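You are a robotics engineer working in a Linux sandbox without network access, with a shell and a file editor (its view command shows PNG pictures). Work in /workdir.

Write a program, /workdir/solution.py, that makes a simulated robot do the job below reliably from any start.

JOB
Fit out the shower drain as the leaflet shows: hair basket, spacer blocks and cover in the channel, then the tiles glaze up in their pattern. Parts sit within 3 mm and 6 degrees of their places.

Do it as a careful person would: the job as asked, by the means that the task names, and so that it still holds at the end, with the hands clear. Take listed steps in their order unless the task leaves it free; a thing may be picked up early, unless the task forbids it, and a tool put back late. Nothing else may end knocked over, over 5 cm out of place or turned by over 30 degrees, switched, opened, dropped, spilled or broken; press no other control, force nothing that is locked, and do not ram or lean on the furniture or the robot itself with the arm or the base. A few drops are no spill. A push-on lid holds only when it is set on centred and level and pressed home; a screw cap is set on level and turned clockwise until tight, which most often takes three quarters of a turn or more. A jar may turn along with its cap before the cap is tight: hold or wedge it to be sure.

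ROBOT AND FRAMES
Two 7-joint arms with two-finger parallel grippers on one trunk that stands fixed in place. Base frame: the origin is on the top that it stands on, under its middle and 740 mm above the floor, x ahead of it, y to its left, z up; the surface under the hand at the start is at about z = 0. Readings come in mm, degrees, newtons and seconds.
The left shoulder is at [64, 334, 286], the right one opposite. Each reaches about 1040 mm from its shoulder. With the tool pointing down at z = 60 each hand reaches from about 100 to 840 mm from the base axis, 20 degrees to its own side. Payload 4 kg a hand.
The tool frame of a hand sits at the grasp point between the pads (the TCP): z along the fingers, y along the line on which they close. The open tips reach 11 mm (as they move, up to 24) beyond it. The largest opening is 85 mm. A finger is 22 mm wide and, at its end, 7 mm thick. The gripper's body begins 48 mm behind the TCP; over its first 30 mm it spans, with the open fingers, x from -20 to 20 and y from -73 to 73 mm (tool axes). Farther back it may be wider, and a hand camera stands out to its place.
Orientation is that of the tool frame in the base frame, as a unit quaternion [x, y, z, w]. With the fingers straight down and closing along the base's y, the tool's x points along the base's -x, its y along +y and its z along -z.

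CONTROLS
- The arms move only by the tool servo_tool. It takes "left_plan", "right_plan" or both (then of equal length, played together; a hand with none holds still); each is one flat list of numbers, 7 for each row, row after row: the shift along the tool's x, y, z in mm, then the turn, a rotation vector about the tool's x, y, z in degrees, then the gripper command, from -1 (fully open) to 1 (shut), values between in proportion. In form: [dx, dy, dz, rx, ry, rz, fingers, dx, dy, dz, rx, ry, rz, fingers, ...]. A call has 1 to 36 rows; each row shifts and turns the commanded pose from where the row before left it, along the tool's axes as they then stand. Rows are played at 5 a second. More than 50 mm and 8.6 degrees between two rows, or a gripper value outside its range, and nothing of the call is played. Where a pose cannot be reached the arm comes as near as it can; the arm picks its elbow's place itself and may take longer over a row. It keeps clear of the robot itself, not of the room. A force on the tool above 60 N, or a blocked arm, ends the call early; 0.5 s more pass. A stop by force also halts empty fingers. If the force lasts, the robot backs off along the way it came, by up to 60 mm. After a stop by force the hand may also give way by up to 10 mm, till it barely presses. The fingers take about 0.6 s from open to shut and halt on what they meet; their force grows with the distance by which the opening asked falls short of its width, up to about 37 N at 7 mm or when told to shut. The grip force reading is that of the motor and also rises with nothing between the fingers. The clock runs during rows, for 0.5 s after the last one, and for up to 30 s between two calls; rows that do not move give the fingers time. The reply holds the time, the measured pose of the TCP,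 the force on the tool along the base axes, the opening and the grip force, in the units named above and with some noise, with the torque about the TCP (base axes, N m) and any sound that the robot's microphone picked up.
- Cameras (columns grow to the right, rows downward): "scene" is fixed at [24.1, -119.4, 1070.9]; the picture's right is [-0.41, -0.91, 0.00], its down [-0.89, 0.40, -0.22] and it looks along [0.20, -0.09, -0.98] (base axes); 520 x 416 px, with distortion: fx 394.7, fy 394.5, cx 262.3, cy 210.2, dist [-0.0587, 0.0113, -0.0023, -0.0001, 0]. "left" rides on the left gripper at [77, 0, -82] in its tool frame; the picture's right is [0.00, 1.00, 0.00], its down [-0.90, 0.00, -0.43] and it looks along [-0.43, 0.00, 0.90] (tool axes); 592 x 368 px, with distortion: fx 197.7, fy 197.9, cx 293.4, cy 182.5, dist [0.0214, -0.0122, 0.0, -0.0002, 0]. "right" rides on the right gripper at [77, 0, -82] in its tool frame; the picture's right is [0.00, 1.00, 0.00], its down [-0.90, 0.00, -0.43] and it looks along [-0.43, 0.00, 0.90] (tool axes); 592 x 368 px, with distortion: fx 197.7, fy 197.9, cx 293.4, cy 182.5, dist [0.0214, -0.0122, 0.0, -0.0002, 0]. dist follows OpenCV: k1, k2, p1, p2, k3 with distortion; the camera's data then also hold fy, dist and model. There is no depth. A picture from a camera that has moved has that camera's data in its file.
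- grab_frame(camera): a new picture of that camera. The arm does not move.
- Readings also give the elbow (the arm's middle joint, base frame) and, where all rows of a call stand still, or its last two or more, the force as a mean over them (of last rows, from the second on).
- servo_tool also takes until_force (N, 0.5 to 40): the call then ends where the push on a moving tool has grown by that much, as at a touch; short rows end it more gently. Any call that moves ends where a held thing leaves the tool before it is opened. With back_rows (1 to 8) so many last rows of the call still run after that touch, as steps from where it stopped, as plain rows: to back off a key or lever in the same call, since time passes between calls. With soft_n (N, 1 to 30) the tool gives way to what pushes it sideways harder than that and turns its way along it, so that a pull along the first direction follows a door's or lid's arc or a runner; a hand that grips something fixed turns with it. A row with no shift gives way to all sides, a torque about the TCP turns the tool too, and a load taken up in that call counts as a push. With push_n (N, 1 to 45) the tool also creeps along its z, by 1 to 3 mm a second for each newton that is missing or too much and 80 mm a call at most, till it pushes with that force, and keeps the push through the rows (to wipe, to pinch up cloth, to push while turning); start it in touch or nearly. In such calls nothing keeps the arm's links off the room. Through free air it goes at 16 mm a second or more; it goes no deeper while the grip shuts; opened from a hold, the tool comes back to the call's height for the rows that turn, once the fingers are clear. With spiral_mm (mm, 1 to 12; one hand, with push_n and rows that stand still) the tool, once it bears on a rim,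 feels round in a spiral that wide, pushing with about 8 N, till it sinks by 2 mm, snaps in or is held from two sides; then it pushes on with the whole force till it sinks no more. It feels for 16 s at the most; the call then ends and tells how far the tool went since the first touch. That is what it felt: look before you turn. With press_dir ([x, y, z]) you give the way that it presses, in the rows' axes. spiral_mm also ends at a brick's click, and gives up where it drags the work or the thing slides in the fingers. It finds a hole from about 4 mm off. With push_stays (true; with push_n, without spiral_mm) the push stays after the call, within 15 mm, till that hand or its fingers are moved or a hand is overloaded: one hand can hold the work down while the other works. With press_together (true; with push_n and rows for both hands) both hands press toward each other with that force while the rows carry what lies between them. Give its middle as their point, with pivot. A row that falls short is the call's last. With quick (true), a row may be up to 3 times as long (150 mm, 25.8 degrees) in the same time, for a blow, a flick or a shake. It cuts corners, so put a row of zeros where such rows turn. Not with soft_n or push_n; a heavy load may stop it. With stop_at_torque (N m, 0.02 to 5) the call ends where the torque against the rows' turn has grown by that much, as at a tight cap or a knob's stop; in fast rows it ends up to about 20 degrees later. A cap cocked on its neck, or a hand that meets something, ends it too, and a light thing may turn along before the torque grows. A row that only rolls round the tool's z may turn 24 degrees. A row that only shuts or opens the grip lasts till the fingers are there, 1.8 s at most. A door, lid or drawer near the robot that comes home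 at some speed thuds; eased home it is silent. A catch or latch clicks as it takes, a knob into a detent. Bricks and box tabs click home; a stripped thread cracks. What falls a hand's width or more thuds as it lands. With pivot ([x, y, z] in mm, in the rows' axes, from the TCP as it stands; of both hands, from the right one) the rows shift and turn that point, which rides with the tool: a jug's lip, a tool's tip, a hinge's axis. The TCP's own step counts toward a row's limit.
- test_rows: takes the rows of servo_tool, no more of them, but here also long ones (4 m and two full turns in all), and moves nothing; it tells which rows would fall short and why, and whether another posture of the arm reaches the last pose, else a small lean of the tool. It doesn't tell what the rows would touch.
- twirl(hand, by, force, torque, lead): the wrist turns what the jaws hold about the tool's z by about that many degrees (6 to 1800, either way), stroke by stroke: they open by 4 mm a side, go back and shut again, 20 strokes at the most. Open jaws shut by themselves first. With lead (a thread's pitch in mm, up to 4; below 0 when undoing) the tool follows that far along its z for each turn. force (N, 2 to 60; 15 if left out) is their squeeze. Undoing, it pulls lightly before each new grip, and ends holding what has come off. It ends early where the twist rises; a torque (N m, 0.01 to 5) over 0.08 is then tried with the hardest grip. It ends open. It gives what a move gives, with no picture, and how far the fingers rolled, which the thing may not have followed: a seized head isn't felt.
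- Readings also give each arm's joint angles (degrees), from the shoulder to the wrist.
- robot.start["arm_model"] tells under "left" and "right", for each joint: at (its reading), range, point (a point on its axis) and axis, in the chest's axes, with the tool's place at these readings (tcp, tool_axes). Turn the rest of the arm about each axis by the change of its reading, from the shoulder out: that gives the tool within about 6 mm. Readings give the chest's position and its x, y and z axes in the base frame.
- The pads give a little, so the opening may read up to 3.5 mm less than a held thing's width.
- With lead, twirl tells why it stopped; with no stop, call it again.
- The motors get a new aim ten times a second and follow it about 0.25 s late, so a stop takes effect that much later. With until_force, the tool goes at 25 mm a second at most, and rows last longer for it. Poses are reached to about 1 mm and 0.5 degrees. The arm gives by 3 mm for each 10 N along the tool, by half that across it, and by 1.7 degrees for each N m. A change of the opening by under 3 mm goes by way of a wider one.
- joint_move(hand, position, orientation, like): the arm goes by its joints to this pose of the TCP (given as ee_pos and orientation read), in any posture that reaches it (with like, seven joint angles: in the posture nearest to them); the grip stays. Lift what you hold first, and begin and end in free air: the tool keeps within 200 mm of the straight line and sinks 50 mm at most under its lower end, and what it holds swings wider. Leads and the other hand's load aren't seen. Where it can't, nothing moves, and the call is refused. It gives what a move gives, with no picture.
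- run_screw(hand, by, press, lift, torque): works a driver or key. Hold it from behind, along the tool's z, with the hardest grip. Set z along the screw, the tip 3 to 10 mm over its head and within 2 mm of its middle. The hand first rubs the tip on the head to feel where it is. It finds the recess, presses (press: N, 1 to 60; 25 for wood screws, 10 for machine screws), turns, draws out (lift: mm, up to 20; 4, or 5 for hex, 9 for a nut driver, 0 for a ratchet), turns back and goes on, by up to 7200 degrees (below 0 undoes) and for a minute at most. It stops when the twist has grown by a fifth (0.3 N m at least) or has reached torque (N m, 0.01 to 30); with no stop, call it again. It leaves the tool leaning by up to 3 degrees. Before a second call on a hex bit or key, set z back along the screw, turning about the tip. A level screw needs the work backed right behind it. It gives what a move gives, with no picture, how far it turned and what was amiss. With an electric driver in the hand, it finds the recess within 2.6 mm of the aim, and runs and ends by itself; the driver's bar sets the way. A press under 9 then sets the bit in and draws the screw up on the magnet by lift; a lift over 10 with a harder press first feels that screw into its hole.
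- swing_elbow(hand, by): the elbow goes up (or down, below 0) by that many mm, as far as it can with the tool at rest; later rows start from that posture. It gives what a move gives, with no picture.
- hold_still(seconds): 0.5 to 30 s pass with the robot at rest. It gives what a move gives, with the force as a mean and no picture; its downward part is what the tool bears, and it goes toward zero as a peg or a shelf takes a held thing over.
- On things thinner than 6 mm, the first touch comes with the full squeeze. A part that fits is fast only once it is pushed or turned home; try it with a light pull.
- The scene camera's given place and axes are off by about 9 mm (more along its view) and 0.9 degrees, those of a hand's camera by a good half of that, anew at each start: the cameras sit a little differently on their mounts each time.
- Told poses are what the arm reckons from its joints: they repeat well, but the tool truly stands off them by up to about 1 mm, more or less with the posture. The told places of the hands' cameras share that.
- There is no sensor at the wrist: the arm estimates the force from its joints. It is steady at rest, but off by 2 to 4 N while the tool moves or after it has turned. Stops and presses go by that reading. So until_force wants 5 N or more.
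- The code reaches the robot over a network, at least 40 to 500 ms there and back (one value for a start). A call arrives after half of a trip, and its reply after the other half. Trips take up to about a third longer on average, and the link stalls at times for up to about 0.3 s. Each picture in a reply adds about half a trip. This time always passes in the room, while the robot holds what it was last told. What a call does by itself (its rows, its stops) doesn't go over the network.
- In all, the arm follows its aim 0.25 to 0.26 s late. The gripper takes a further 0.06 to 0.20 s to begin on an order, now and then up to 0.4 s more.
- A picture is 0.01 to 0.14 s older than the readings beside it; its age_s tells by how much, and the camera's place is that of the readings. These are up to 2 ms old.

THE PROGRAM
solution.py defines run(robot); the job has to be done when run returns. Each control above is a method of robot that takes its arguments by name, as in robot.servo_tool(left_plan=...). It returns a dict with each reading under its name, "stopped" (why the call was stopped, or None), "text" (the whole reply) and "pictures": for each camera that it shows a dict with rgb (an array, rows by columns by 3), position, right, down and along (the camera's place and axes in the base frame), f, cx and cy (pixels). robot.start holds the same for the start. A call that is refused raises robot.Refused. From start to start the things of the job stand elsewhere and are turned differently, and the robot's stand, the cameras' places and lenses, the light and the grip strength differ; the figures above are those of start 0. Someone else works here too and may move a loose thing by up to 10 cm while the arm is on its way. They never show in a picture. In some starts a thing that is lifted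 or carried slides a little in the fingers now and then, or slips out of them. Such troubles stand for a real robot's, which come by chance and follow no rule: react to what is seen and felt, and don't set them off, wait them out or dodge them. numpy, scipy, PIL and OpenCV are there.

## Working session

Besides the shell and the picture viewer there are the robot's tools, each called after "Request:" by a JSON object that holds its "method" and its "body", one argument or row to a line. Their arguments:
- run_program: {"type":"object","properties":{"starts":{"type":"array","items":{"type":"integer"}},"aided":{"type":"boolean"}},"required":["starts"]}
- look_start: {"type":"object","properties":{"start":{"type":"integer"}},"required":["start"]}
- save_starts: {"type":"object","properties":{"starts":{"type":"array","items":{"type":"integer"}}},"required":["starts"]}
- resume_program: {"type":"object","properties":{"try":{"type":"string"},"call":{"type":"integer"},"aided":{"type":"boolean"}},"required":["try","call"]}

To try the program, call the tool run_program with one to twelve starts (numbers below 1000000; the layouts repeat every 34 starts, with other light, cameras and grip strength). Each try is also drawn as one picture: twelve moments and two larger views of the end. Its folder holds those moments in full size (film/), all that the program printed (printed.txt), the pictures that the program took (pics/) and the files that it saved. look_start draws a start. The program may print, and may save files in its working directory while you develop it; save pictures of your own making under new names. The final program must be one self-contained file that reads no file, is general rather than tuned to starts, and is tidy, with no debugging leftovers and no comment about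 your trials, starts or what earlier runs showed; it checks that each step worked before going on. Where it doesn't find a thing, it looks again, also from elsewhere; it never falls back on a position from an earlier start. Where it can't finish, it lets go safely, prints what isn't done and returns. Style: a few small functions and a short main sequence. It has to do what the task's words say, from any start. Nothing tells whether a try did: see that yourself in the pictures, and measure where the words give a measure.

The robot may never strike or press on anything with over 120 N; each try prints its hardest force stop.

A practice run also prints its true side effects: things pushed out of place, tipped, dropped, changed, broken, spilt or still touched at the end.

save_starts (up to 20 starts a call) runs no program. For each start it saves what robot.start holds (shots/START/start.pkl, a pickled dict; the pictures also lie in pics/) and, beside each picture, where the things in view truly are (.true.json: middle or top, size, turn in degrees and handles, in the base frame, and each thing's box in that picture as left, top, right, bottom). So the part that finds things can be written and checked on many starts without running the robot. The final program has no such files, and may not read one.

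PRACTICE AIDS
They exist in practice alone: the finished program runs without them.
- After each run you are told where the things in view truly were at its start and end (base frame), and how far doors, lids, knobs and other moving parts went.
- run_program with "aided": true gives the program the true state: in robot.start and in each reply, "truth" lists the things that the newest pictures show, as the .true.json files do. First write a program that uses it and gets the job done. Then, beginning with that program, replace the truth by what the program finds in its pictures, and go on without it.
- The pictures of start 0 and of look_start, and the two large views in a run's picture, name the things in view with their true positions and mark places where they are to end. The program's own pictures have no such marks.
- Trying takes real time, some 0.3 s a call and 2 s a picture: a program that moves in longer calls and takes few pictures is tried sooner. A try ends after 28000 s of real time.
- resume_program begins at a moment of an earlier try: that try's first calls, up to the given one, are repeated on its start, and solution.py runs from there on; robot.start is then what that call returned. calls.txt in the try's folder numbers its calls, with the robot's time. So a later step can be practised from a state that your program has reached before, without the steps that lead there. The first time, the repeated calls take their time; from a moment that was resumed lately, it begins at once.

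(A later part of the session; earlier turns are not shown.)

```bash
cd /workdir; cat dev/src/a_geom.py dev/src/b_arm.py dev/src/c_route.py
```

```text
"""Fit out a tile-in shower drain: hair basket, spacer blocks, cover, then the tiles.

Lengths are in mm and angles in degrees; a pose is a 4 x 4 matrix in the base frame.
"""
from copy import copy
from dataclasses import dataclass, field, replace

import cv2
import numpy as np
from scipy import ndimage
from scipy.optimize import least_squares
from scipy.spatial.transform import Rotation


class Trouble(Exception):
    """A step did not work out."""


# ---------------------------------------------------------------- poses and solids

def shift(x=0.0, y=0.0, z=0.0):
    offset = np.stack(np.broadcast_arrays(x, y, z), -1)
    pose = np.tile(np.eye(4), offset.shape[:-1] + (1, 1))
    pose[..., :3, 3] = offset
    return pose


def turn(axis, angle):
    angle = np.radians(angle)
    i, j = {'x': (1, 2), 'y': (2, 0), 'z': (0, 1)}[axis]
    pose = np.tile(np.eye(4), np.shape(angle) + (1, 1))
    pose[..., i, i] = pose[..., j, j] = np.cos(angle)
    pose[..., j, i], pose[..., i, j] = np.sin(angle), -np.sin(angle)
    return pose


def flat(x, y, z=0.0, yaw=0.0):
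    return shift(x, y, z) @ turn('z', yaw)


def pointing_down(yaw=0.0, tilt=0.0):
    """Tool axes; the camera is on the side opposite to yaw, and a tilt lowers it."""
    return turn('z', yaw) @ turn('y', 180.0 - np.asarray(tilt))


def from_steps(steps):
    """Poses from shifts and rotation vectors."""
    steps = np.asarray(steps, float)
    pose = shift(steps[..., 0], steps[..., 1], steps[..., 2])
    pose[..., :3, :3] = Rotation.from_rotvec(steps[..., 3:].copy(), degrees=True).as_matrix()
    return pose


def to_steps(pose):
    return np.r_[pose[:3, 3], Rotation.from_matrix(pose[:3, :3]).as_rotvec(degrees=True)]


def inv(pose):
    return np.linalg.inv(pose)


def apply(pose, points):
    return np.asarray(points) @ np.swapaxes(pose[..., :3, :3], -1, -2) + pose[..., None, :3, 3]


def yaw_of(pose):
    return np.degrees(np.arctan2(pose[..., 1, 0], pose[..., 0, 0]))


def apart(a, b):
    """Distance between two poses as seen from above."""
    return np.linalg.norm(a[..., :2, 3] - b[..., :2, 3], axis=-1)


@dataclass
class Solid:
    """A box, grown all round by a radius."""
    pose: np.ndarray
    half: tuple
    radius: float = 0.0

    def distance(self, points):
        over = np.abs((points - self.pose[:3, 3]) @ self.pose[:3, :3]) - self.half
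        outside = np.sqrt((np.maximum(over, 0) ** 2).sum(-1))
        return outside + np.minimum(over.max(-1), 0) - self.radius

    def hides(self, eye, points):
        """Whether the solid stands between the eye and each of the points."""
        eye, points = apply(inv(self.pose), [eye]), apply(inv(self.pose), points)
        faces = np.multiply.outer((-1, 1), np.add(self.half, self.radius + 1))[:, None]
        shares = (faces - eye) / (points - eye + 1e-9)
        return shares.min(0).max(-1).clip(0) < shares.max(0).min(-1).clip(None, 0.98)


def box(half_x, half_y, bottom, top, x=0.0, y=0.0):
    return Solid(shift(x, y, (bottom + top) / 2), (half_x, half_y, (top - bottom) / 2))


def grown(solids, margin):
    return [replace(solid, radius=solid.radius + margin) for solid in solids]


def rod(a, b, radius):
    a, b = np.asarray(a, float), np.asarray(b, float)
    pose = shift(*(a + b) / 2)
    pose[:3, :3] = Rotation.align_vectors(b - a, [0, 0, 1])[0].as_matrix()
    return Solid(pose, (0, 0, np.linalg.norm(b - a) / 2), radius)


# ---------------------------------------------------------------- the arms

SIDE = {'left': 1, 'right': -1}
BASE_X, BASE_Y, SHOULDER_Z = 60.0, 330.0, 285.7
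UPPER_ARM, FOREARM, WRIST = 420.8, 314.4, 309.6
SHOULDER_OFFSET, ELBOW_OFFSET = 11.8, -12.8
JOINT_LOW = np.array([-175, -126, -175, 2, -175, -117, -175])
JOINT_HIGH = np.array([175, 126, 175, 145, 175, 117, 175])
WIDE_OPEN = 85.0
BERTH = 17.0        # the gap that the robot keeps to its own body
OPEN_TABLE = shift(280, -100, 170) @ pointing_down()
POST = [rod((0, 0, 0), (0, 0, 40), 44), Solid(shift(-12, 0, 92), (93, 27, 13)),
        rod((-72, 0, 90), (-72, 0, 100), 36), rod((0, 0, 100), (-240, 0, 1000), 21)]


def other(hand):
    return 'left' if hand == 'right' else 'right'


def tip_reach(opening):
    """How far the finger tips stand out beyond the TCP."""
    return float(np.interp(opening, [0, 21, 43, 56, 70, 85], [24, 24, 22, 20, 16.4, 11]))


def forward(hand, q):
    """Shoulder, elbow and wrist points and the tool's pose for joint angles."""
    s, q = SIDE[hand], np.moveaxis(np.asarray(q, float), -1, 0)
    shoulder = (shift(BASE_X, s * BASE_Y, SHOULDER_Z) @ turn('z', -s * q[0])
                @ shift(y=s * SHOULDER_OFFSET))
    elbow = (shoulder @ turn('y', q[1]) @ turn('z', s * q[2])
             @ shift(0, s * ELBOW_OFFSET, UPPER_ARM))
    wrist = elbow @ turn('y', q[3]) @ shift(z=FOREARM)
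    tool = (wrist @ turn('z', s * q[4]) @ turn('y', q[5]) @ turn('z', s * q[6] + 180)
            @ shift(z=WRIST))
    return shoulder[..., :3, 3], elbow[..., :3, 3], wrist[..., :3, 3], tool


def inverse(hand, tool):
    """Elbow-up joint angles for tool poses, and the degrees left to the nearest joint limit."""
    s = SIDE[hand]
    wrist = (tool @ shift(z=-WRIST))[..., :3, 3] - (BASE_X, s * BASE_Y, SHOULDER_Z)
    x, y, z = np.moveaxis(wrist, -1, 0)
    aside = s * (SHOULDER_OFFSET + ELBOW_OFFSET)
    out = np.sqrt(np.maximum(x * x + y * y - aside ** 2, 1))
    heading = np.degrees(np.arctan2(y, x) - np.arctan2(aside, out))
    cosine = (out * out + z * z - UPPER_ARM ** 2 - FOREARM ** 2) / (2 * UPPER_ARM * FOREARM)
    bend = np.arccos(np.clip(cosine, -1, 1))
    lean = np.degrees(np.arctan2(out, z) - np.arctan2(FOREARM * np.sin(bend),
                                                      UPPER_ARM + FOREARM * np.cos(bend)))
    bend = np.degrees(bend)
    rest = turn('y', -lean - bend) @ turn('z', -heading) @ tool @ turn('z', 180)
    sign = np.where(rest[..., 0, 2] < 0, -1, 1)
    roll = np.degrees(np.arctan2(sign * rest[..., 1, 2], sign * rest[..., 0, 2]))
    pitch = sign * np.degrees(np.arccos(np.clip(rest[..., 2, 2], -1, 1)))
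    spin = np.degrees(np.arctan2(sign * rest[..., 2, 1], -sign * rest[..., 2, 0]))
    q = np.stack([-s * heading, lean, 0 * lean, bend, s * roll, pitch, s * spin], -1)
    room = np.minimum(q - JOINT_LOW, JOINT_HIGH - q).min(-1)
    return q, np.minimum(room, bend - 15)


def hand_balls(opening):
    """Balls (x, y, z, radius) in the tool frame that fill the hand and its line of sight."""
    gap, tip = opening / 2, tip_reach(opening)
    knuckle = np.array([gap + 25.5, tip - 51])
    crank = np.array([55, -63.5]) + (np.sqrt(gap) * 1.1, -0.55 * gap)
    finger = [(x, gap + 3.5, tip - z, 3.5) for x in (-7.5, 0, 7.5) for z in (3.5, 10)]
    finger += [(side * x, y, z, r) for side in (1, -1) for x, y, z, r in (
        (5, gap + 6, tip - 19, 6.5), (4, gap + 11, tip - 31, 9), (13, gap + 7.5, tip - 44.5, 7),
        *((7, *knuckle + t * (crank - knuckle), 6.5) for t in np.linspace(0, 1, 5)))]
    finger += [(0, 18, -68, 22), (0, 38, -85, 19), (82, 7, -100, 22), (45, 20, -205, 34)]
    body = [(0, 0, -112, 42), (-40, 0, -100, 20), (55, 0, -118, 14)]
    body += [(0, 0, z, 44) for z in (-155, -200, -250)]
    sight = [(60, 0, -60, 10), (42, 0, -36, 10)]
    return np.array(finger + [(x, -y, z, r) for x, y, z, r in finger] + body + sight, float)


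def arm_solids(hand, q):
    """Base column, upper arm, forearm, wrist and gripper of an arm."""
    shoulder, elbow, wrist, tool = forward(hand, q)
    body, camera = apply(tool, [(0, 0, -20), (80, 0, -100)])
    return [rod((BASE_X, SIDE[hand] * BASE_Y, 0), (BASE_X, SIDE[hand] * BASE_Y, 260), 47),
            rod(shoulder, elbow, 56), rod(elbow, wrist, 50), rod(wrist, body, 70),
            rod(body, camera, 35)]


def robot_solids(hand, q):
    """The camera post and a resting arm, as the other arm has to keep clear of them."""
    return grown(POST[:-1], 3) + grown(POST[-1:] + arm_solids(hand, q), BERTH)


def clearance(hand, q, balls, solids):
    """Distances from an arm and its hand's balls to its own base and to each solid (last axis)."""
    shoulder, elbow, wrist, tool = forward(hand, q)
    at_hand = apply(tool, balls[:, :3])
    links = [a + t * (b - a) for a, b in ((shoulder, elbow), (elbow, wrist))
             for t in (0.25, 0.5, 0.75, 1)]
    points = np.concatenate([at_hand, np.stack(links, -2)], -2)
    radii = np.r_[balls[:, 3], [50] * len(links)]
    column = arm_solids(hand, np.zeros(7))[0]
    gaps = [(column.distance(at_hand) - balls[:, 3]).min(-1) - BERTH]
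    gaps += [(solid.distance(points) - radii).min(-1) for solid in solids]
    return np.stack(gaps, -1)


class Arm:
    """Commands and readings of one arm; `shared` holds the robot's latest reply."""

    def __init__(self, robot, hand, shared):
        self.robot, self.hand, self.shared = robot, hand, shared
        self.aim, self.asked = self.tool, WIDE_OPEN
        picture = shared['pictures'][hand]
        camera = shift(*picture['position'])
        axes = np.array([picture['right'], picture['down'], picture['along']], float).T
        camera[:3, :3] = Rotation.from_matrix(axes).as_matrix()
        self.mount = inv(self.tool) @ camera

    def reading(self, name):
        return np.array(self.shared[f'{self.hand}_{name}'], float)

    @property
    def tool(self):
        pose = shift(*self.reading('ee_pos'))
        pose[:3, :3] = Rotation.from_quat(self.reading('orientation')).as_matrix()
        return pose

    @property
    def joints(self):
        return self.reading('joint angles')

    @property
    def opening(self):
        return float(self.reading('opening'))

    def call(self, control, aim, **arguments):
        """Run a control; tell whether the tool came to the aim."""
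        self.shared.update(control(**arguments))
        miss = to_steps(inv(aim) @ self.tool)
        arrived = (not self.shared['stopped'] and np.linalg.norm(miss[:3]) < 3
                   and np.linalg.norm(miss[3:]) < 2)
        self.aim = aim if arrived else self.tool
        return arrived

    def rows(self, goal, pace):
        whole = to_steps(inv(self.aim) @ goal)
        count = int(min(34, 1 + max(np.linalg.norm(whole[:3]) / pace,
                                    np.linalg.norm(whole[3:]) / 5)))
        way = from_steps(np.linspace(0, 1, count + 1)[:, None] * whole)
        fingers = 1 - 2 * self.asked / WIDE_OPEN
        return [float(value) for step in inv(way[:-1]) @ way[1:]
                for value in (*to_steps(step), fingers)]

    def slide(self, goal, pace=20.0, **guard):
        """Move the tool in a straight line, by `pace` a row."""
        plan = {f'{self.hand}_plan': self.rows(goal, pace)}
        return self.call(self.robot.servo_tool, goal, **plan, **guard)

    def steer(self, goal, pace=20.0, **guard):
        """Slide, allowing for most of the way by which the tool now stands off its aim."""
        offset = from_steps(0.7 * to_steps(inv(self.tool) @ self.aim))
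        return self.slide(goal @ offset, pace, **guard)

    def fingers(self, opening):
        self.asked = float(np.clip(opening, 0, WIDE_OPEN))
        plan = {f'{self.hand}_plan': self.rows(self.aim, 1.0) * 3}
        self.call(self.robot.servo_tool, self.aim, **plan)

    def swing(self, q):
        """Move by the joints to a posture."""
        goal = forward(self.hand, q)[3]
        quaternion = Rotation.from_matrix(goal[:3, :3]).as_quat()
        try:
            return self.call(self.robot.joint_move, goal, hand=self.hand, like=q.tolist(),
                             position=goal[:3, 3].tolist(), orientation=quaternion.tolist())
        except self.robot.Refused:
            return False


def sweep(a, b):
    """Postures along the joints' straight way, close enough to test for collisions."""
    count = 2 + int((np.abs(b - a) * (10, 10, 6, 9, 5, 6, 2.5)).max() / 12)
    return np.linspace(a, b, count)


def stopovers(hand, start, goal):
    """Postures round a way's ends, its middle and the open table, the nearest first."""
    anchors = np.r_[np.linspace(start, goal, 3), [inverse(hand, OPEN_TABLE)[0]]]
    anchors[3, 6] = anchors[1, 6]
    rise, reach, heading = np.reshape(np.meshgrid([0, 40, 100, 180, 260], [0, 70, 150],
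                                                  np.arange(8) * np.pi / 4), (3, -1))
    order = [k for k in np.argsort(rise + 1.2 * reach) if reach[k] or not heading[k]]
    offsets = shift(reach * np.cos(heading), reach * np.sin(heading), rise)[order, None]
    postures, room = inverse(hand, offsets @ forward(hand, anchors)[3])
    return postures[room > 1]


def route(hand, start, goal, balls, solids):
    """Postures that lead to the goal clear of the solids, or None."""
    needed = np.minimum(12, clearance(hand, np.array([start, goal]), balls, solids).min(0) - 2)

    def clear(a, b):
        return (clearance(hand, sweep(a, b), balls, solids) >= needed).all()

    def extend(ways, q):
        nearest = ways[:1] + sorted(ways[1:], key=lambda way: len(sweep(way[-1], q)))[:3]
        return next(([way + [q]] for way in nearest if clear(way[-1], q)), [])

    onward, backward = [[start]], [[goal]]
    for q in [goal, *stopovers(hand, start, goal)]:
        there, back = extend(onward, q), extend(backward, q)
        if there and back:
            return there[0][1:] + back[0][-2::-1]
        onward, backward = onward + there, backward + back
    return None


def follow(arm, postures):
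    """Go through the postures in swings short enough to stay near their chords."""
    for goal in postures:
        start = arm.joints
        if np.abs(goal - start).max() < 1:
            continue
        count = 1 + int(abs(goal[0] + goal[2] - start[0] - start[2]) / 60)
        if not all(arm.swing(q) for q in np.linspace(start, goal, count + 1)[1:]):
            return False
    return True
```

```bash
cd /workdir; cat dev/src/d_view.py dev/src/e_model.py dev/src/ee_calib.py
```

```text
# ---------------------------------------------------------------- pictures

ZOOM = 2
LATTICE = np.reshape(np.meshgrid(*[np.linspace(-1, 1, 9)] * 3), (3, -1)).T
SPOKES = LATTICE / np.maximum(np.linalg.norm(LATTICE, axis=1, keepdims=True), 1e-6)


class View:
    """An undistorted, enlarged picture of a hand camera."""

    def __init__(self, arm, picture, blockers):
        self.arm, self.tool = arm, arm.tool
        self.blockers = blockers + finger_solids(self.tool, arm.opening)
        lens = np.array([[picture['f'], 0, picture['cx']],
                         [0, picture.get('fy', picture['f']), picture['cy']], [0, 0, 1]])
        self.lens = np.diag([ZOOM, ZOOM, 1]) @ lens
        rgb = np.ascontiguousarray(picture['rgb'], np.uint8)
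        self.size = (ZOOM * rgb.shape[1], ZOOM * rgb.shape[0])
        maps = cv2.initUndistortRectifyMap(lens, np.array(picture.get('dist', [0.0] * 5), float),
                                           None, self.lens, self.size, cv2.CV_32FC1)
        self.rgb = cv2.remap(rgb, *maps, cv2.INTER_CUBIC)
        framed = cv2.remap(np.ones(rgb.shape[:2], np.uint8), *maps, cv2.INTER_NEAREST)
        self.framed = cv2.erode(framed, np.ones((9, 9)), borderValue=0)
        self.uncover([])

    @property
    def camera(self):
        return self.tool @ self.arm.mount

    def pixels(self, points, pose=np.eye(4)):
        """Where points, given in the frame of one pose or of several, lie in the picture."""
        onto = np.float32(self.lens @ (inv(self.camera) @ pose)[..., :3, :])
        local = onto[..., :3] @ np.float32(points).T + onto[..., 3:]
        column, row, depth = np.moveaxis(local, -2, 0)
        return np.stack([column / depth.clip(1), row / depth.clip(1)], -1)

    def sample(self, pixels, image=None):
        image = self.rgb if image is None else image
        grid = np.asarray(pixels, np.float32).reshape(-1, pixels.shape[-2], 2)
        values = cv2.remap(image, grid, None, cv2.INTER_LINEAR)
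        return values.reshape(pixels.shape[:-1] + image.shape[2:])

    def from_above(self, frame, size, image=None):
        """The picture laid onto a plane; `frame` takes (column, row) to the base frame."""
        warp = self.lens @ (inv(self.camera) @ frame)[:3, [0, 1, 3]]
        laid = cv2.warpPerspective(self.rgb if image is None else image, warp, size,
                                   flags=cv2.INTER_LINEAR | cv2.WARP_INVERSE_MAP)
        column, row = np.meshgrid(np.arange(size[0]), np.arange(size[1]), sparse=True)
        laid[warp[2, 0] * column + warp[2, 1] * row + warp[2, 2] < 1] = 0
        return laid

    def uncover(self, solids):
        """Mark as open the pixels that look past the robot and past these solids."""
        self.open, to_camera = self.framed.copy(), inv(self.camera)
        for solid in self.blockers + solids:
            points = apply(solid.pose, LATTICE * solid.half + SPOKES * solid.radius)
            points = points[apply(to_camera, points)[:, 2] > 8]
            if len(points):
                cv2.fillConvexPoly(self.open, cv2.convexHull(np.int32(self.pixels(points))), 0)


def finger_solids(tool, opening):
    """What the gripper hides from its own camera."""
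    gap, tip = opening / 2, tip_reach(opening)
    parts = [box(22, 80, -90, -46)]
    for side in (1, -1):
        parts += [box(11.5, 4.5, tip - 38, tip - 1, y=side * (gap + 3.5)),
                  box(8, 5, tip - 38, tip - 8, y=side * (gap + 9)),
                  box(20, 9, -60, tip - 37, y=side * (gap + 7)),
                  box(15, 30, -60, tip - 42, y=side * (gap + 20))]
    return [Solid(tool @ part.pose, part.half, 0.7) for part in parts]


def ground(area, z, cell):
    """Frame and size of a grid that covers the area (x0, x1, y0, y1) at a height."""
    x0, x1, y0, y1 = area
    frame = shift(x0, y0, z) @ np.diag([cell, cell, 1, 1])
    return frame, (int((x1 - x0) / cell), int((y1 - y0) / cell))


def tint(rgb):
    """Red over green and green over blue, as logarithms."""
    return -np.diff(np.log(np.float32(rgb) + 10), axis=-1)


def bare_table(view, frame, size):
    """Where the view shows the table's own colour, and where it shows the plane at all."""
    laid, seen = view.from_above(frame, size), view.from_above(frame, size, view.open) > 0
    warm, light = tint(cv2.blur(laid, (3, 3))), laid.mean(-1)
    likely = seen & (warm.min(-1) > 0.08) & (light > 90)
    if not likely.any():
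        return likely, seen
    usual = np.median(warm[likely], 0)
    share = warm / usual
    return (seen & (share.min(-1) > 0.5) & (share.max(-1) < 2.4)
            & (light > 0.4 * np.median(light[likely]))), seen


# ---------------------------------------------------------------- shapes of the things
# A shape is a list of edge points: place, direction, the way its face looks, group and shade.
# Groups 0 to 3 are the four sides, group 4 is a telling mark and group 5 is faint detail.
# Inner faces of steel look dark: shade is 1 if such a face is over the edge, -1 if under it.

UP = (0, 0, 1)


def line(a, b, facing=UP, group=0, shade=0):
    a, b = np.array(a, float), np.array(b, float)
    length = np.linalg.norm(b - a)
    count = int(min(length / 2, 60))
    return [(*a + t * (b - a), *(b - a) / length, *facing, group, shade)
            for t in (np.arange(count) + 0.5) / count]


def rectangle(half_x, half_y, z, walls=0, shade=0):
    """Four edges, of a top face or (walls 1, -1) of outer or inner walls."""
    corners = [(half_x, -half_y, z), (half_x, half_y, z), (-half_x, half_y, z), (-half_x, -half_y, z)]
    outward = np.array([(1, 0, 0), (0, 1, 0), (-1, 0, 0), (0, -1, 0)])
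    return [point for k in range(4) for point in line(
        corners[k], corners[(k + 1) % 4], walls * outward[k] if walls else UP, k, shade)]


def circle(radius, z, x=0.0, walls=0, group=None, count=32):
    angles = 2 * np.pi * np.arange(count) / count
    return [(x + radius * c, radius * s, z, -s, c, 0, *((c, s, 0) if walls else UP),
             4 * k // count if group is None else group, 0)
            for k, (c, s) in enumerate(zip(np.cos(angles), np.sin(angles)))]


def printed(a, b, group):
    """A line on a leaflet, between points given across and up its face."""
    return line(*apply(LEAN, [(0, *a), (0, *b)]), -LEAN[:3, 0], group)


@dataclass(eq=False)
class Kind:
    """A kind of thing. Its frame stands in the middle of its foot, with y across the grip."""
    name: str
    edges: list
    body: list
    level: float            # height of the outline that it is searched by
    symmetry: float = 180   # the turn after which it looks the same; 0 if round
    grips: tuple = ()       # place of the finger tips and width; the first is the one to fit it by
    touch: tuple = ()       # where a finger presses on it to drag it

    def __post_init__(self):
        self.edges = np.array(self.edges, float)
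        self.radius = np.linalg.norm(self.edges[:, :2], axis=1).max()

    def spread(self, across, up=0.0, tip=0.0):
        """Doubt about a pose, as shifts and turns that move the edges by these lengths."""
        degrees = 45 / self.radius
        return np.array([across, across, up, tip * 1.5, tip * degrees,
                         across * degrees * bool(self.symmetry)])

    def close_spread(self, across):
        """The doubt that one close look can settle; it does not show the ends of a long thing."""
        return self.spread(across) * (self.radius < 100, 1, 1, 1, 1, 1)


BASKET_Z, FLOOR_Z, COVER_Z, RIM_Z = 12.0, 46.0, 60.0, 62.0
PIN_X, CELL_PITCH, CELL_FLOOR = 110.0, 49.0, 4.0
PATTERN = ('green', 'white', 'blue')        # from the middle of the cover to its ends
TINTS = {'green': (-0.18, 0.33), 'white': (0.05, 0.08), 'blue': (-0.25, -0.28), 'orange': (0.6, 0.9)}
LEAN = turn('y', 30)
TILE = Kind('tile', rectangle(22.2, 22.2, 10.7) + rectangle(22.2, 22.2, 0.3, walls=1),
            [box(22.5, 22.5, 0, 11)], 10.7, 90, [(shift(z=5.3), 45)], (0, 0, 11))
SPACER = Kind('spacer block', rectangle(28.8, 10.8, 13.8) + rectangle(28.8, 10.8, 0.2, walls=1)
              + circle(3.7, 13.8, 16, group=4, count=12) + circle(3.7, 13.8, -16, group=4, count=12),
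              [box(29, 11, 0, 14)], 13.8, 180, [(shift(z=3.5), 22), (flat(0, 0, 3.5, 90), 58)],
              (0, 0, 14))
BASKET = Kind('hair basket', circle(20.5, 26) + circle(18, 26) + circle(20, 0, walls=1)
              + circle(7, 45.2, group=4, count=20),
              [box(19, 19, 0, 26), box(7, 7, 26, 46)], 26, 0, [(shift(z=35), 14)])
RIBS = [point for x in CELL_PITCH * np.arange(-2, 3) for side in (1, -1)
        for z, shade in ((CELL_FLOOR, 1), (7, -1))
        for point in line((x + side, -20, z), (x + side, 20, z), (side, 0, 0), 5, shade)]
COVER = Kind('cover', rectangle(149, 26.5, 8.5) + rectangle(149, 26.5, 0, walls=1) + RIBS
             + rectangle(146, 23.5, 8.5, walls=-1, shade=-1) + rectangle(146, 23.5, 8.5, walls=1)
             + rectangle(146, 23.5, CELL_FLOOR, walls=-1, shade=1),
             [box(149, 26.5, 0, 8.5)], 8.5, 180, [(shift(z=3.3), 53)], (CELL_PITCH / 2, 0, CELL_FLOOR))
CHANNEL = Kind('channel', rectangle(156, 36, RIM_Z) + rectangle(153, 33, RIM_Z, walls=1)
               + rectangle(153, 33, RIM_Z, walls=-1, shade=-1)
               + rectangle(153, 33, FLOOR_Z, walls=-1) + circle(22.3, FLOOR_Z, group=4, count=48)
               + line((-157, 45, FLOOR_Z), (157, 45, FLOOR_Z), (0, 1, 0.6), 1)
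               + line((-157, -45, FLOOR_Z), (157, -45, FLOOR_Z), (0, -1, 0.6), 3),
               [box(180, 47, 0, 10), box(157, 45, 0, FLOOR_Z)]
               + [box(156, 1.5, FLOOR_Z, RIM_Z, y=y) for y in (-34.5, 34.5)]
               + [box(1.5, 36, FLOOR_Z, RIM_Z, x=x) for x in (-154.5, 154.5)], RIM_Z)
LEAFLET = Kind('leaflet', printed((-210, 6.5), (0, 6.5), 0) + printed((0, 6.5), (210, 6.5), 2)
               + printed((210, 6.5), (210, 200), 1) + printed((-210, 6.5), (-210, 200), 3),
               [Solid(LEAN @ shift(3, 0, 157), (3, 210, 150), 2), box(98, 210, 0, 5, x=100)],
               6.5 * LEAN[2, 2])


@dataclass(eq=False)
class Thing:
    kind: Kind
    pose: np.ndarray
    colour: str = ''
    gauged: dict = field(default_factory=dict)      # its pose as each hand measured it
    tiled: list = field(default_factory=list)       # the seats on it that hold a tile

    @property
    def name(self):
        return f'{self.colour} {self.kind.name}'.strip()

    @property
    def shape(self):
        """Its kind, with the faces of the tiles that it holds."""
        face = np.array(rectangle(22.2, 22.2, TILE.level))
        faces = [np.c_[apply(seat, face[:, :3]), face[:, 3:9], np.tile((5, 0), (len(face), 1))]
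                 for seat in self.tiled]
        return replace(self.kind, edges=np.concatenate([self.kind.edges, *faces]))

    @property
    def solids(self):
        return [Solid(self.pose @ solid.pose, solid.half, solid.radius) for solid in self.kind.body]

    @property
    def points(self):
        """Points that fill its bounds."""
        return np.concatenate([apply(solid.pose, LATTICE * solid.half) for solid in self.solids])


# ---------------------------------------------------------------- finding and measuring

def visible(kind, pose, view, screens):
    """The edge points that a view shows, and the directions across them, from dark to light."""
    points, eye = apply(pose, kind.edges[:, :3]), view.camera[:3, 3]
    along, facing = kind.edges[:, 3:6] @ pose[:3, :3].T, kind.edges[:, 6:9] @ pose[:3, :3].T
    pixels = view.pixels(points)
    keep = (((facing * (eye - points)).sum(1) > 0.08 * np.linalg.norm(eye - points, axis=1))
            & (view.sample(pixels, view.open) > 0))
    for solid in screens:
        keep &= ~solid.hides(eye, points)
    across = (view.pixels(points + along) - pixels)[:, ::-1] * (1, -1)
    darkward = view.pixels(points + kind.edges[:, 10:] * pose[:3, 2]) - pixels
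    across[(across * darkward).sum(1) > 0] *= -1
    across /= np.linalg.norm(across, axis=1, keepdims=True) + 1e-9
    return kind.edges[keep], across[keep]


def step_across(view, pixels, across, shaded=False):
    """The change of colour over edge points; over shaded ones only a rise counts."""
    across = np.float32(across)
    rise = np.float32(view.sample(pixels + across)) - view.sample(pixels - across)
    least = np.outer(np.where(shaded, 0, -255), np.ones(3)).astype(np.float32)
    return np.sqrt(np.square(np.maximum(rise, least)) @ np.ones(3, np.float32))


def fit(kind, pose, views, spread, screens=(), rounds=12):
    """The pose near this one at which the shape's edges lie best on the pictures' edges."""
    seen = [(view, *visible(kind, pose, view, screens)) for view in views]
    seen = [entry for entry in seen if len(entry[1]) > 8]
    free = np.flatnonzero(spread)
    spread = np.array(spread, float)[free]
    mean, scatter = np.zeros(len(free)), np.diag(spread ** 2)
    random = np.random.default_rng(0)
    steps = np.zeros((60 * len(free), 6))
    for _ in range(rounds if seen else 0):
        steps[:, free] = random.multivariate_normal(mean, scatter, len(steps))
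        score = -3 * ((steps[:, free] / spread) ** 2).sum(1)
        poses = pose @ from_steps(steps)
        for view, edges, across in seen:
            pixels = view.pixels(edges[:, :3], poses)
            width = np.maximum(0.5 * (pixels[:30] * across).sum(-1).std(0), 0.6 * ZOOM)[:, None]
            score += np.sqrt(step_across(view, pixels, across * width, edges[:, 10]) + 6).sum(-1)
        best = steps[np.argsort(-score)[:len(steps) // 8]][:, free]
        mean, scatter = best.mean(0), 0.15 * scatter + 1.2 * np.cov(best.T).reshape(scatter.shape)
    steps[0, free] = mean
    return pose @ from_steps(steps[0])


def match(kind, pose, views, screens):
    """Mean strength of the pictures' edges under the shape's edges."""
    strengths = [0.0]
    for view in views:
        edges, across = visible(kind, pose, view, screens)
        if len(edges):
            pixels = view.pixels(edges[:, :3], pose)
            strengths += list(np.sqrt(step_across(view, pixels, 0.6 * ZOOM * across, edges[:, 10])))
    return np.mean(strengths)


def support(kind, pose, views, screens=()):
    """Share of each group of the shape's edges that the pictures bear out; nan where unseen."""
    hits, counts = np.zeros(6), np.zeros(6)
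    for view in views:
        edges, across = visible(kind, pose, view, screens)
        if len(edges):
            pixels = view.pixels(edges[:, :3], pose)
            over = step_across(view, pixels, ZOOM * across, edges[:, 10])
            lengthwise = step_across(view, pixels, ZOOM * across[:, ::-1] * (1, -1))
            group = edges[:, 9].astype(int)
            hits += np.bincount(group, over > 14 + 2 * lengthwise, 6)
            counts += np.bincount(group, minlength=6)
    return np.where(counts > 3, (hits + 4) / (counts + 6), np.nan)[:5]


def belief(kind, pose, views, screens=(), groups=3):
    """From 0 to 1, how surely the thing is there: its weakest edges count most."""
    shares = support(kind, pose, views, screens)
    shares = np.sort(shares[~np.isnan(shares)])
    return (2 * shares[:2].mean() + shares.mean()) / 3 if len(shares) >= groups else 0.0


def edge_field(views, frame, size):
    """Mean direction of the edges that the views show on a plane, as cos and sin of twice it."""
    total, count = np.zeros((2, size[1], size[0]), np.float32), 0.3
    for view in views:
        laid = np.float32(view.from_above(frame, size))
        dx, dy = cv2.Sobel(laid, -1, 1, 0) / 4, cv2.Sobel(laid, -1, 0, 1) / 4
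        xx, xy, yy = (dx * dx).sum(-1), (dx * dy).sum(-1), (dy * dy).sum(-1)
        seen = cv2.erode(view.from_above(frame, size, view.open), np.ones((3, 3)))
        total += seen * np.array([xx - yy, 2 * xy]) / (xx + yy + 35 ** 2)
        count = count + seen
    return total / count


def scan(kind, views, area, z=0.0, most=12, cell=2.0):
    """The likeliest poses, standing at a height, for a shape's outline."""
    frame, size = ground(area, z + kind.level, cell)
    directions = edge_field(views, frame, size)
    outline = kind.edges[np.isclose(kind.edges[:, 2], kind.level)]
    radius = int(kind.radius / cell) + 2
    span = 15 if kind is LEAFLET else max(kind.symmetry, 0.1) / 2
    yaws = np.arange(-span, span, 120 / radius)
    weights = np.bincount(outline[:, 9].astype(int))[outline[:, 9].astype(int)] ** -0.5
    best, best_yaw = np.zeros((2, size[1], size[0]), np.float32)
    for yaw in yaws:
        column, row, _ = np.int32(np.round(apply(turn('z', yaw), outline[:, :3]) / cell)).T + radius
        normal = np.arctan2(outline[:, 4], outline[:, 3]) + np.radians(yaw + 90)
        kernels = np.zeros((2, 2 * radius + 1, 2 * radius + 1), np.float32)
        for kernel, wave in zip(kernels, (np.cos(2 * normal), np.sin(2 * normal))):
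            np.add.at(kernel, (row, column), wave * weights / weights.sum())
        score = sum(cv2.filter2D(part, -1, kernel, borderType=cv2.BORDER_CONSTANT)
                    for part, kernel in zip(directions, kernels))
        best_yaw[score > best] = yaw
        best = np.maximum(best, score)
    rows, columns = np.nonzero((best == cv2.dilate(best, np.ones((13, 13)))) & (best > 0.15))
    order = np.argsort(-best[rows, columns])[:most]
    return [flat(area[0] + cell * c, area[2] + cell * r, z, float(best_yaw[r, c]))
            for r, c in zip(rows[order], columns[order])]


def colour_of(kind, pose, views, screens):
    """The colour of a tile or block, from the view with the least glare on it."""
    if kind not in (TILE, SPACER):
        return ''
    points = apply(pose, LATTICE[::4] * kind.body[0].half * (0.65, 0.65, 0) + (0, 0, kind.level))
    colours = []
    for view in views:
        pixels = view.pixels(points)
        keep = view.sample(pixels, view.open) > 0
        for solid in screens:
            keep &= ~solid.hides(view.camera[:3, 3], points)
        if keep.mean() > 0.5:
            colours.append(np.median(view.sample(pixels)[keep], 0))
    seen = tint(min(colours, key=sum, default=(255, 255, 255)))
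    return min(TINTS, key=lambda name: np.linalg.norm(seen - TINTS[name]))


# ---------------------------------------------------------------- camera calibration

TIP_Z = 10.5
FINGERS = Kind('fingers', [point for y in (42.5, -42.5) for point in
                           line((-10.6, y, TIP_Z - 22), (-10.6, y, TIP_Z - 1), (0, 0, -1))
                           + line((-10, y, TIP_Z), (8, y, TIP_Z), (0, 0, -1))], [], 0)


def finger_offset(views):
    """How far the open fingers seem to stand off their place, in the tool's frame."""
    offsets = []
    for view in map(copy, views):
        view.open = view.framed
        pose = fit(FINGERS, view.tool, [view], (6, 6, 6, 0, 0, 0), rounds=18)
        offsets.append((inv(view.tool) @ pose)[:3, 3])
    return np.median(offsets, 0)


def table_features(view):
    """Places, rays and descriptions of marks in the table top."""
    x, y = view.tool[:2, 3]
    frame, size = ground((x - 350, x + 350, y - 350, y + 350), 0, 1.0)
    mask = cv2.erode(np.uint8(bare_table(view, frame, size)[0]), np.ones((11, 11)))
    grey = cv2.cvtColor(view.from_above(frame, size), cv2.COLOR_RGB2GRAY)
    keys, looks = cv2.SIFT_create(contrastThreshold=0.008).detectAndCompute(grey, mask)
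    spots = apply(frame, np.reshape([(*key.pt, 0) for key in keys], (-1, 3)))
    return view.tool, spots, apply(inv(view.camera), spots), looks


def calibrate(arm, views):
    """Find how the camera sits: the fingers must look right and the table's marks must agree."""
    arm.mount = shift(*-finger_offset(views)) @ arm.mount
    features, pairs = [f for f in map(table_features, views) if len(f[1]) > 5], []
    for k, (a, spots_a, rays_a, looks_a) in enumerate(features):
        for b, spots_b, rays_b, looks_b in features[:k]:
            matches = cv2.BFMatcher(crossCheck=True).match(looks_a, looks_b)
            i, j, unlike = np.array([(m.queryIdx, m.trainIdx, m.distance) for m in matches], int).T
            keep = (unlike < 250) & (np.linalg.norm(spots_a[i] - spots_b[j], axis=1) < 45)
            pairs.append((a, rays_a[i[keep]], b, rays_b[j[keep]]))

    def turned(angles):
        return from_steps((0, 0, TIP_Z, *angles)) @ shift(z=-TIP_Z) @ arm.mount

    def on_table(camera, rays):
        rays = rays @ camera[:3, :3].T
        return camera[:2, 3] - rays[:, :2] * camera[2, 3] / rays[:, 2:]

    def misses(angles):
        mount = turned(angles)
        return np.concatenate([(on_table(a @ mount, p) - on_table(b @ mount, q)).ravel()
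                               for a, p, b, q in pairs] + [angles / 2])

    angles = np.zeros(3)
    for scale in (5.0, 0.7):
        angles = least_squares(misses, angles, loss='cauchy', f_scale=scale).x
    arm.mount = turned(angles)
```

```bash
cd /workdir; cat dev/src/f_scene.py dev/src/g_plan.py
```

```text
# ---------------------------------------------------------------- the scene

STOCK = [(LEAFLET, '', 2), (CHANNEL, '', 1), (COVER, '', 1), (BASKET, '', 1), (SPACER, 'orange', 2)]
STOCK += [(TILE, colour, 2) for colour in PATTERN]
PARK = {'right': shift(200, -620, 380) @ pointing_down(90),
        'left': shift(340, 300, 400) @ pointing_down(90)}
SURVEY = {'right': [(360, -100, 0, 0), (400, -430, -40, -10), (230, -560, -110, 0),
                    (320, -300, -90, -10), (170, -130, -130, 0), (330, -250, 120, 0),
                    (170, -520, 120, -10)],
          'left': [(380, 200, 10, 0), (330, 30, 90, -10), (170, 130, 150, 0), (300, 150, -110, -10)]}
REACH, FAR_SIDE = (-150, 750, -800, 500), (200, 750, -800, 500)
OFFSETS = [flat(0, 0), flat(-40, 30, 0, 25), flat(30, -40, -30, -25)]
SURVEY_Z, LOW_THINGS, TALL_THINGS = 330.0, 80.0, 280.0
SURE, LIKELY, POSSIBLE = 0.53, 0.43, 0.35


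class Scene:
    """The arms and what is known of the things on the table."""

    def __init__(self, robot):
        self.robot, self.shared = robot, dict(robot.start)
        self.arms = {hand: Arm(robot, hand, self.shared) for hand in SIDE}
        self.things, self.spots, self.ceiling = [], [], TALL_THINGS
        self.unreached = {hand: [] for hand in SIDE}

    def every(self, kind, colour=''):
        return [thing for thing in self.things if thing.kind is kind and thing.colour == colour]

    def solids(self, *without):
        return [solid for thing in self.things if thing not in without for solid in thing.solids]

    def around(self, part, pose):
        """The solids near a part at a pose, without those that it stands on or in."""
        below = pose[:3, 3] - np.outer(np.arange(0, 70, 3), UP)
        return [solid for solid in self.solids(part) if 0 < solid.distance(below).min() < 350]

    def tall(self):
        return [solid for leaflet in self.every(LEAFLET) for solid in leaflet.solids]

    def look(self, arm):
        picture = self.robot.grab_frame(camera=arm.hand)['pictures'][arm.hand]
        idle = self.arms[other(arm.hand)]
        view = View(arm, picture, POST + arm_solids(arm.hand, arm.joints)[:2]
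                    + arm_solids(idle.hand, idle.joints))
        view.uncover(self.tall())
        return view

    def move(self, arm, goal, load=None):
        """Take the tool to a pose through free air; tell whether it came there."""
        balls = hand_balls(max(arm.asked, arm.opening))
        if load:
            points = apply(inv(arm.tool), load.points[::2])
            balls = np.r_[balls, np.c_[points, np.zeros(len(points))]]
        idle = self.arms[other(arm.hand)]
        solids = robot_solids(idle.hand, idle.joints) + self.tall()
        solids.append(box(2000, 2000, -100, self.ceiling))
        posture, room = inverse(arm.hand, goal)
        postures = room > 0 and route(arm.hand, arm.joints, posture, balls, solids)
        if postures and follow(arm, postures):
            return True
        self.unreached[arm.hand].append(posture)
        return False

    def park(self, arm):
        return self.move(arm, PARK[arm.hand])

    def travel(self, arm, goal, load=None):
        if not (self.park(self.arms[other(arm.hand)]) and self.move(arm, goal, load)):
            raise Trouble(f'the {arm.hand} hand did not get through')


def candidates(scene, kind, views, area, spread, z=0.0, most=14):
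    """Things of a kind that the views show, each with its belief, the surest first."""
    screens, found = scene.solids(), []
    scene.robot.hold_still(seconds=0.5)     # keeps the link alive through a long search
    for pose in scan(kind, views, area, z, most):
        pose = fit(kind, pose, views, spread, screens)
        if kind is LEAFLET and (support(kind, pose, views)[[0, 2]] > 0.6).any():
            lengthwise = pose @ shift(y=np.arange(-90, 90, 2.5))
            pose = max(lengthwise, key=lambda pose: belief(kind, pose, views))
            pose = fit(kind, pose, views, spread)
        sure = belief(kind, pose, views, screens)
        if sure > POSSIBLE:
            found.append((sure, Thing(kind, pose, colour_of(kind, pose, views, screens))))
    return sorted(found, key=lambda entry: -entry[0])


def stands_free(scene, thing):
    """Whether the upper half of a thing is clear of all that is known."""
    points = thing.points[np.tile(LATTICE[:, 2] >= 0, len(thing.solids))]
    return all(solid.distance(points).min() > -2.5 for solid in scene.solids(thing))


def take_stock(scene, views, least):
    """Add what the views show of the wanted things; tell the names of those still missing."""
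    found, missing = {}, []
    for kind, colour, count in STOCK:
        if kind not in found and len(scene.every(kind, colour)) < count:
            area, most = (FAR_SIDE, 40) if kind is LEAFLET else (REACH, 14)
            found[kind] = candidates(scene, kind, views, area, kind.spread(2), most=most)
        for sure, thing in found.get(kind, []):
            if (sure > least and thing.colour == colour and len(scene.every(kind, colour)) < count
                    and stands_free(scene, thing)):
                scene.things.append(thing)
        if kind is LEAFLET:
            for view in views:
                view.uncover(scene.tall())
        missing += [Thing(kind, None, colour).name] * (count - len(scene.every(kind, colour)))
    return missing


def overview(scene, offset):
    """Pictures of the whole table from both hands."""
    views = []
    for hand, stations in SURVEY.items():
        arm = scene.arms[hand]
        scene.park(scene.arms[other(hand)])
        for x, y, yaw, tilt in stations:
            if scene.move(arm, shift(x, y, SURVEY_Z) @ pointing_down(yaw, tilt) @ offset):
                views.append(scene.look(arm))
    return views


def survey(scene):
    """Calibrate the hand cameras and find everything, looking again for what is missing."""
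    for arm in scene.arms.values():
        if arm.tool[2, 3] < SURVEY_Z:
            arm.slide(shift(z=SURVEY_Z - arm.tool[2, 3]) @ arm.tool, 40)
    views = []
    for offset, least in zip(OFFSETS, (SURE, LIKELY, POSSIBLE)):
        views += overview(scene, offset)
        for arm in scene.arms.values():
            calibrate(arm, [view for view in views if view.arm is arm])
        for view in views:
            view.uncover(scene.tall())
        missing = take_stock(scene, views, least)
        if not missing:
            break
    else:
        raise Trouble('not found: ' + ', '.join(missing))
    scene.ceiling = LOW_THINGS
    places = [thing.pose[:2, 3] for thing in scene.things if thing.kind is not LEAFLET]
    between = np.round([(a + b) / 2 for a in places for b in places], -1)
    scene.spots = between[np.unique(between // 45, axis=0, return_index=True)[1]]


# ---------------------------------------------------------------- choosing how to move a part

TILTS = np.array([0, -10, 10, -17, 17, -24, 24, -31, 31, -38, 38])
TILT_COST = (TILTS / np.where(TILTS < 0, 25, 21)) ** 2
RELAY_COST, DRAG_COST, PLAY, HOVER_Z = 3.0, 4.0, 10.0, 100.0


@dataclass
class Way:
    """One hand's way of taking a part to a pose; without a width it drags the part."""
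    cost: float
    hand: str = ''
    width: float = 0.0
    hold: np.ndarray = None     # the tool in the part's frame
    start: np.ndarray = None
    goal: np.ndarray = None
    final: bool = False
    up: tuple = UP              # the line along which the hand comes and goes

    def lift(self, height):
        return shift(*np.multiply(self.up, height))

    @property
    def slack(self):
        """Ones for the shifts and the turn that the fingers leave free, in the part's axes."""
        closing = np.round(abs(self.hold[:3, 1]))
        return np.r_[1 - closing, closing]


def headroom(pose):
    """The height that lifts a part over all that lies about."""
    return max(HOVER_Z - pose[2, 3], 35)


def awkwardness(scene, hand, tools, opening, solids):
    """A cost for each path of tool poses (first axis), infinite where the arm cannot take it."""
    q, room = inverse(hand, tools)
    room = room.min(0)
    parked = robot_solids(other(hand), inverse(other(hand), PARK[other(hand)])[0])
    gap = np.zeros(room.shape)
    gap[room > 2] = clearance(hand, q[:, room > 2], hand_balls(opening),
                              parked + solids).min((0, -1))
    cost = 3 / room.clip(2) + 8 / (gap.clip(0) + 1) + abs(q[0, ..., 6]) / 400
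    for posture in scene.unreached[hand]:
        cost += 12 * np.exp(-np.linalg.norm(q - posture, axis=-1).min(0) / 15)
    return np.where(gap > 1, cost, np.inf)


def holds(grip, width, turns):
    """Tool poses in a part's frame, for each tilt about the closing line and each turn."""
    slope = np.sin(np.radians(TILTS))[:, None]
    return (turn('z', turns) @ grip @ shift(14 * slope, 0, 11 * abs(slope))
            @ pointing_down(0, TILTS[:, None]) @ shift(z=-tip_reach(width)))


def efforts(scene, part, pose, turns):
    """Cost of holding a part at a pose, by grip, hand, tilt and turn."""
    path = shift(z=np.linspace(0, headroom(pose), 5))[:, None, None] @ pose
    solids = scene.around(part, pose)
    return TILT_COST[:, None] / 2 + [
        [awkwardness(scene, hand, path @ holds(grip, width, turns), width + PLAY, solids)
         for hand in SIDE] for grip, width in part.kind.grips]


def room_for(scene, part, pose):
    """The gap between a part at a pose and all else."""
    solids = POST + scene.solids(part) + [arm_solids(hand, np.zeros(7))[0] for hand in SIDE]
    points = Thing(part.kind, pose).points
    return min(solid.distance(points).min() for solid in solids)


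def free_spots(scene, part):
    """Poses on the table at which a part can be set down for a change of grip."""
    yaws = np.arange(0, max(part.kind.symmetry, 1), 45)
    poses = [flat(x, y, 0, yaw) for x, y in scene.spots for yaw in yaws]
    return [pose for pose in poses if room_for(scene, part, pose) > 22]


def carry(kind, start, here, turns, goal, there, seats):
    """The easiest way between two poses with these efforts."""
    costs = here.min(-1) + there.min(-1)
    grip, hand, tilt = choice = np.unravel_index(costs.argmin(), costs.shape)
    place, width = kind.grips[grip]
    return Way(costs.min(), list(SIDE)[hand], width, holds(place, width, [0])[tilt, 0],
               start @ turn('z', turns[here[choice].argmin()]),
               goal @ turn('z', seats[there[choice].argmin()]))


def touches(part):
    """Poses of a shut hand whose lowest corner is on the part, and lines to come along."""
    lean, toward, spin = np.reshape(np.meshgrid(np.arange(0, 50, 8), np.arange(0, 360, 30),
                                                np.arange(0, 360, 30)), (3, -1))
    axes = pointing_down(toward, lean) @ turn('z', spin + toward)
    corner = np.clip(-8 * axes[:, 2, :2], -1, 1) * (11, 7)
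    tools = shift(*apply(part.pose, [part.kind.touch])[0]) @ axes @ shift(*-corner.T, -tip_reach(0))
    ups = np.r_[np.tile(UP, (len(tools), 1)), axes[:, :3, 2] / axes[:, 2:3, 2]]
    return np.r_[tools, tools], ups, np.r_[lean, lean + 1]


def drags(scene, part, onward, random):
    """Ways to slide a part to where it is easier to grip; `onward` rates such a pose."""
    goals = []
    for heading in np.radians(np.arange(0, 360, 30)):
        needed = min(4, room_for(scene, part, part.pose) - 0.5)
        for length in (20, 40, 60, 90, 120, 150):
            step = shift(length * np.cos(heading), length * np.sin(heading))
            goal = step @ part.pose
            if (room_for(scene, part, goal) < needed
                    or np.linalg.norm(scene.spots - goal[:2, 3], axis=1).min() > 50):
                break
            goals.append((onward(goal) + length / 60 + 10 / (room_for(scene, part, goal) + 3), step))
    goals = sorted((goal for goal in goals if goal[0] < np.inf), key=lambda goal: goal[0])[:12]
    tools, ups, leans = touches(part)
    rise = shift(*np.moveaxis(np.multiply.outer(np.linspace(0, HOVER_Z, 7), ups), -1, 0)) @ tools
    solids = scene.around(part, part.pose)
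    for hand in SIDE if goals else ():
        start = awkwardness(scene, hand, rise, 0, solids) + (leans / 25) ** 2 + random(len(tools))
        best = np.argsort(start)[:60]
        for rest, step in goals if start.min() < np.inf else ():
            across = from_steps(np.outer((0.25, 0.5, 0.75), to_steps(step)))[:, None] @ tools[best]
            path = np.r_[across, step @ rise[:, best]]
            costs = start[best] + awkwardness(scene, hand, path, 0, solids)
            k = best[costs.argmin()]
            yield Way(DRAG_COST + costs.min() / 2 + rest, hand, 0, inv(part.pose) @ tools[k],
                      part.pose, step @ part.pose, up=ups[k])


def plan(scene, part, target, doubt):
    """The next step toward a target: carry it there, change the grip first, or drag it free.

    `doubt` shuffles the choice, so that a step that failed is tried in another way.
    """
    kind, generator = part.kind, np.random.default_rng(doubt)
    turns = np.arange(0, 360, kind.symmetry or 30)
    seats = turns[::2] if kind is TILE else turns

    def random(shape):
        return min(doubt, 3) * generator.random(shape)

    def finish(pose, costs):
        return carry(kind, pose, costs, turns, target, there, seats)

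    def onward(pose):
        costs = efforts(scene, part, pose, turns)
        return min(finish(pose, costs).cost, costs.min() + RELAY_COST + 2)

    here, there = efforts(scene, part, part.pose, turns), efforts(scene, part, target, seats)
    here += random(here.shape)
    there += random(there.shape) / 2 + 1.5 * TILT_COST[:, None]
    there[1:] = np.inf
    best = finish(part.pose, here)
    best.final = True
    for spot in free_spots(scene, part) if best.cost > here.min() + RELAY_COST else ():
        between = efforts(scene, part, spot, turns)
        way = carry(kind, part.pose, here, turns, spot, between, turns)
        way.cost += (finish(spot, between).cost + RELAY_COST + apart(spot, target) / 1000
                     + random(None))
        best = min(best, way, key=lambda way: way.cost)
    if kind.touch and abs(part.pose[2, 3]) < 3 and best.cost > there.min() + DRAG_COST + 2:
        best = min([best, *drags(scene, part, onward, random)], key=lambda way: way.cost)
    if np.isinf(best.cost):
        raise Trouble(f'no hand can bring the {part.name}')
    return best
```

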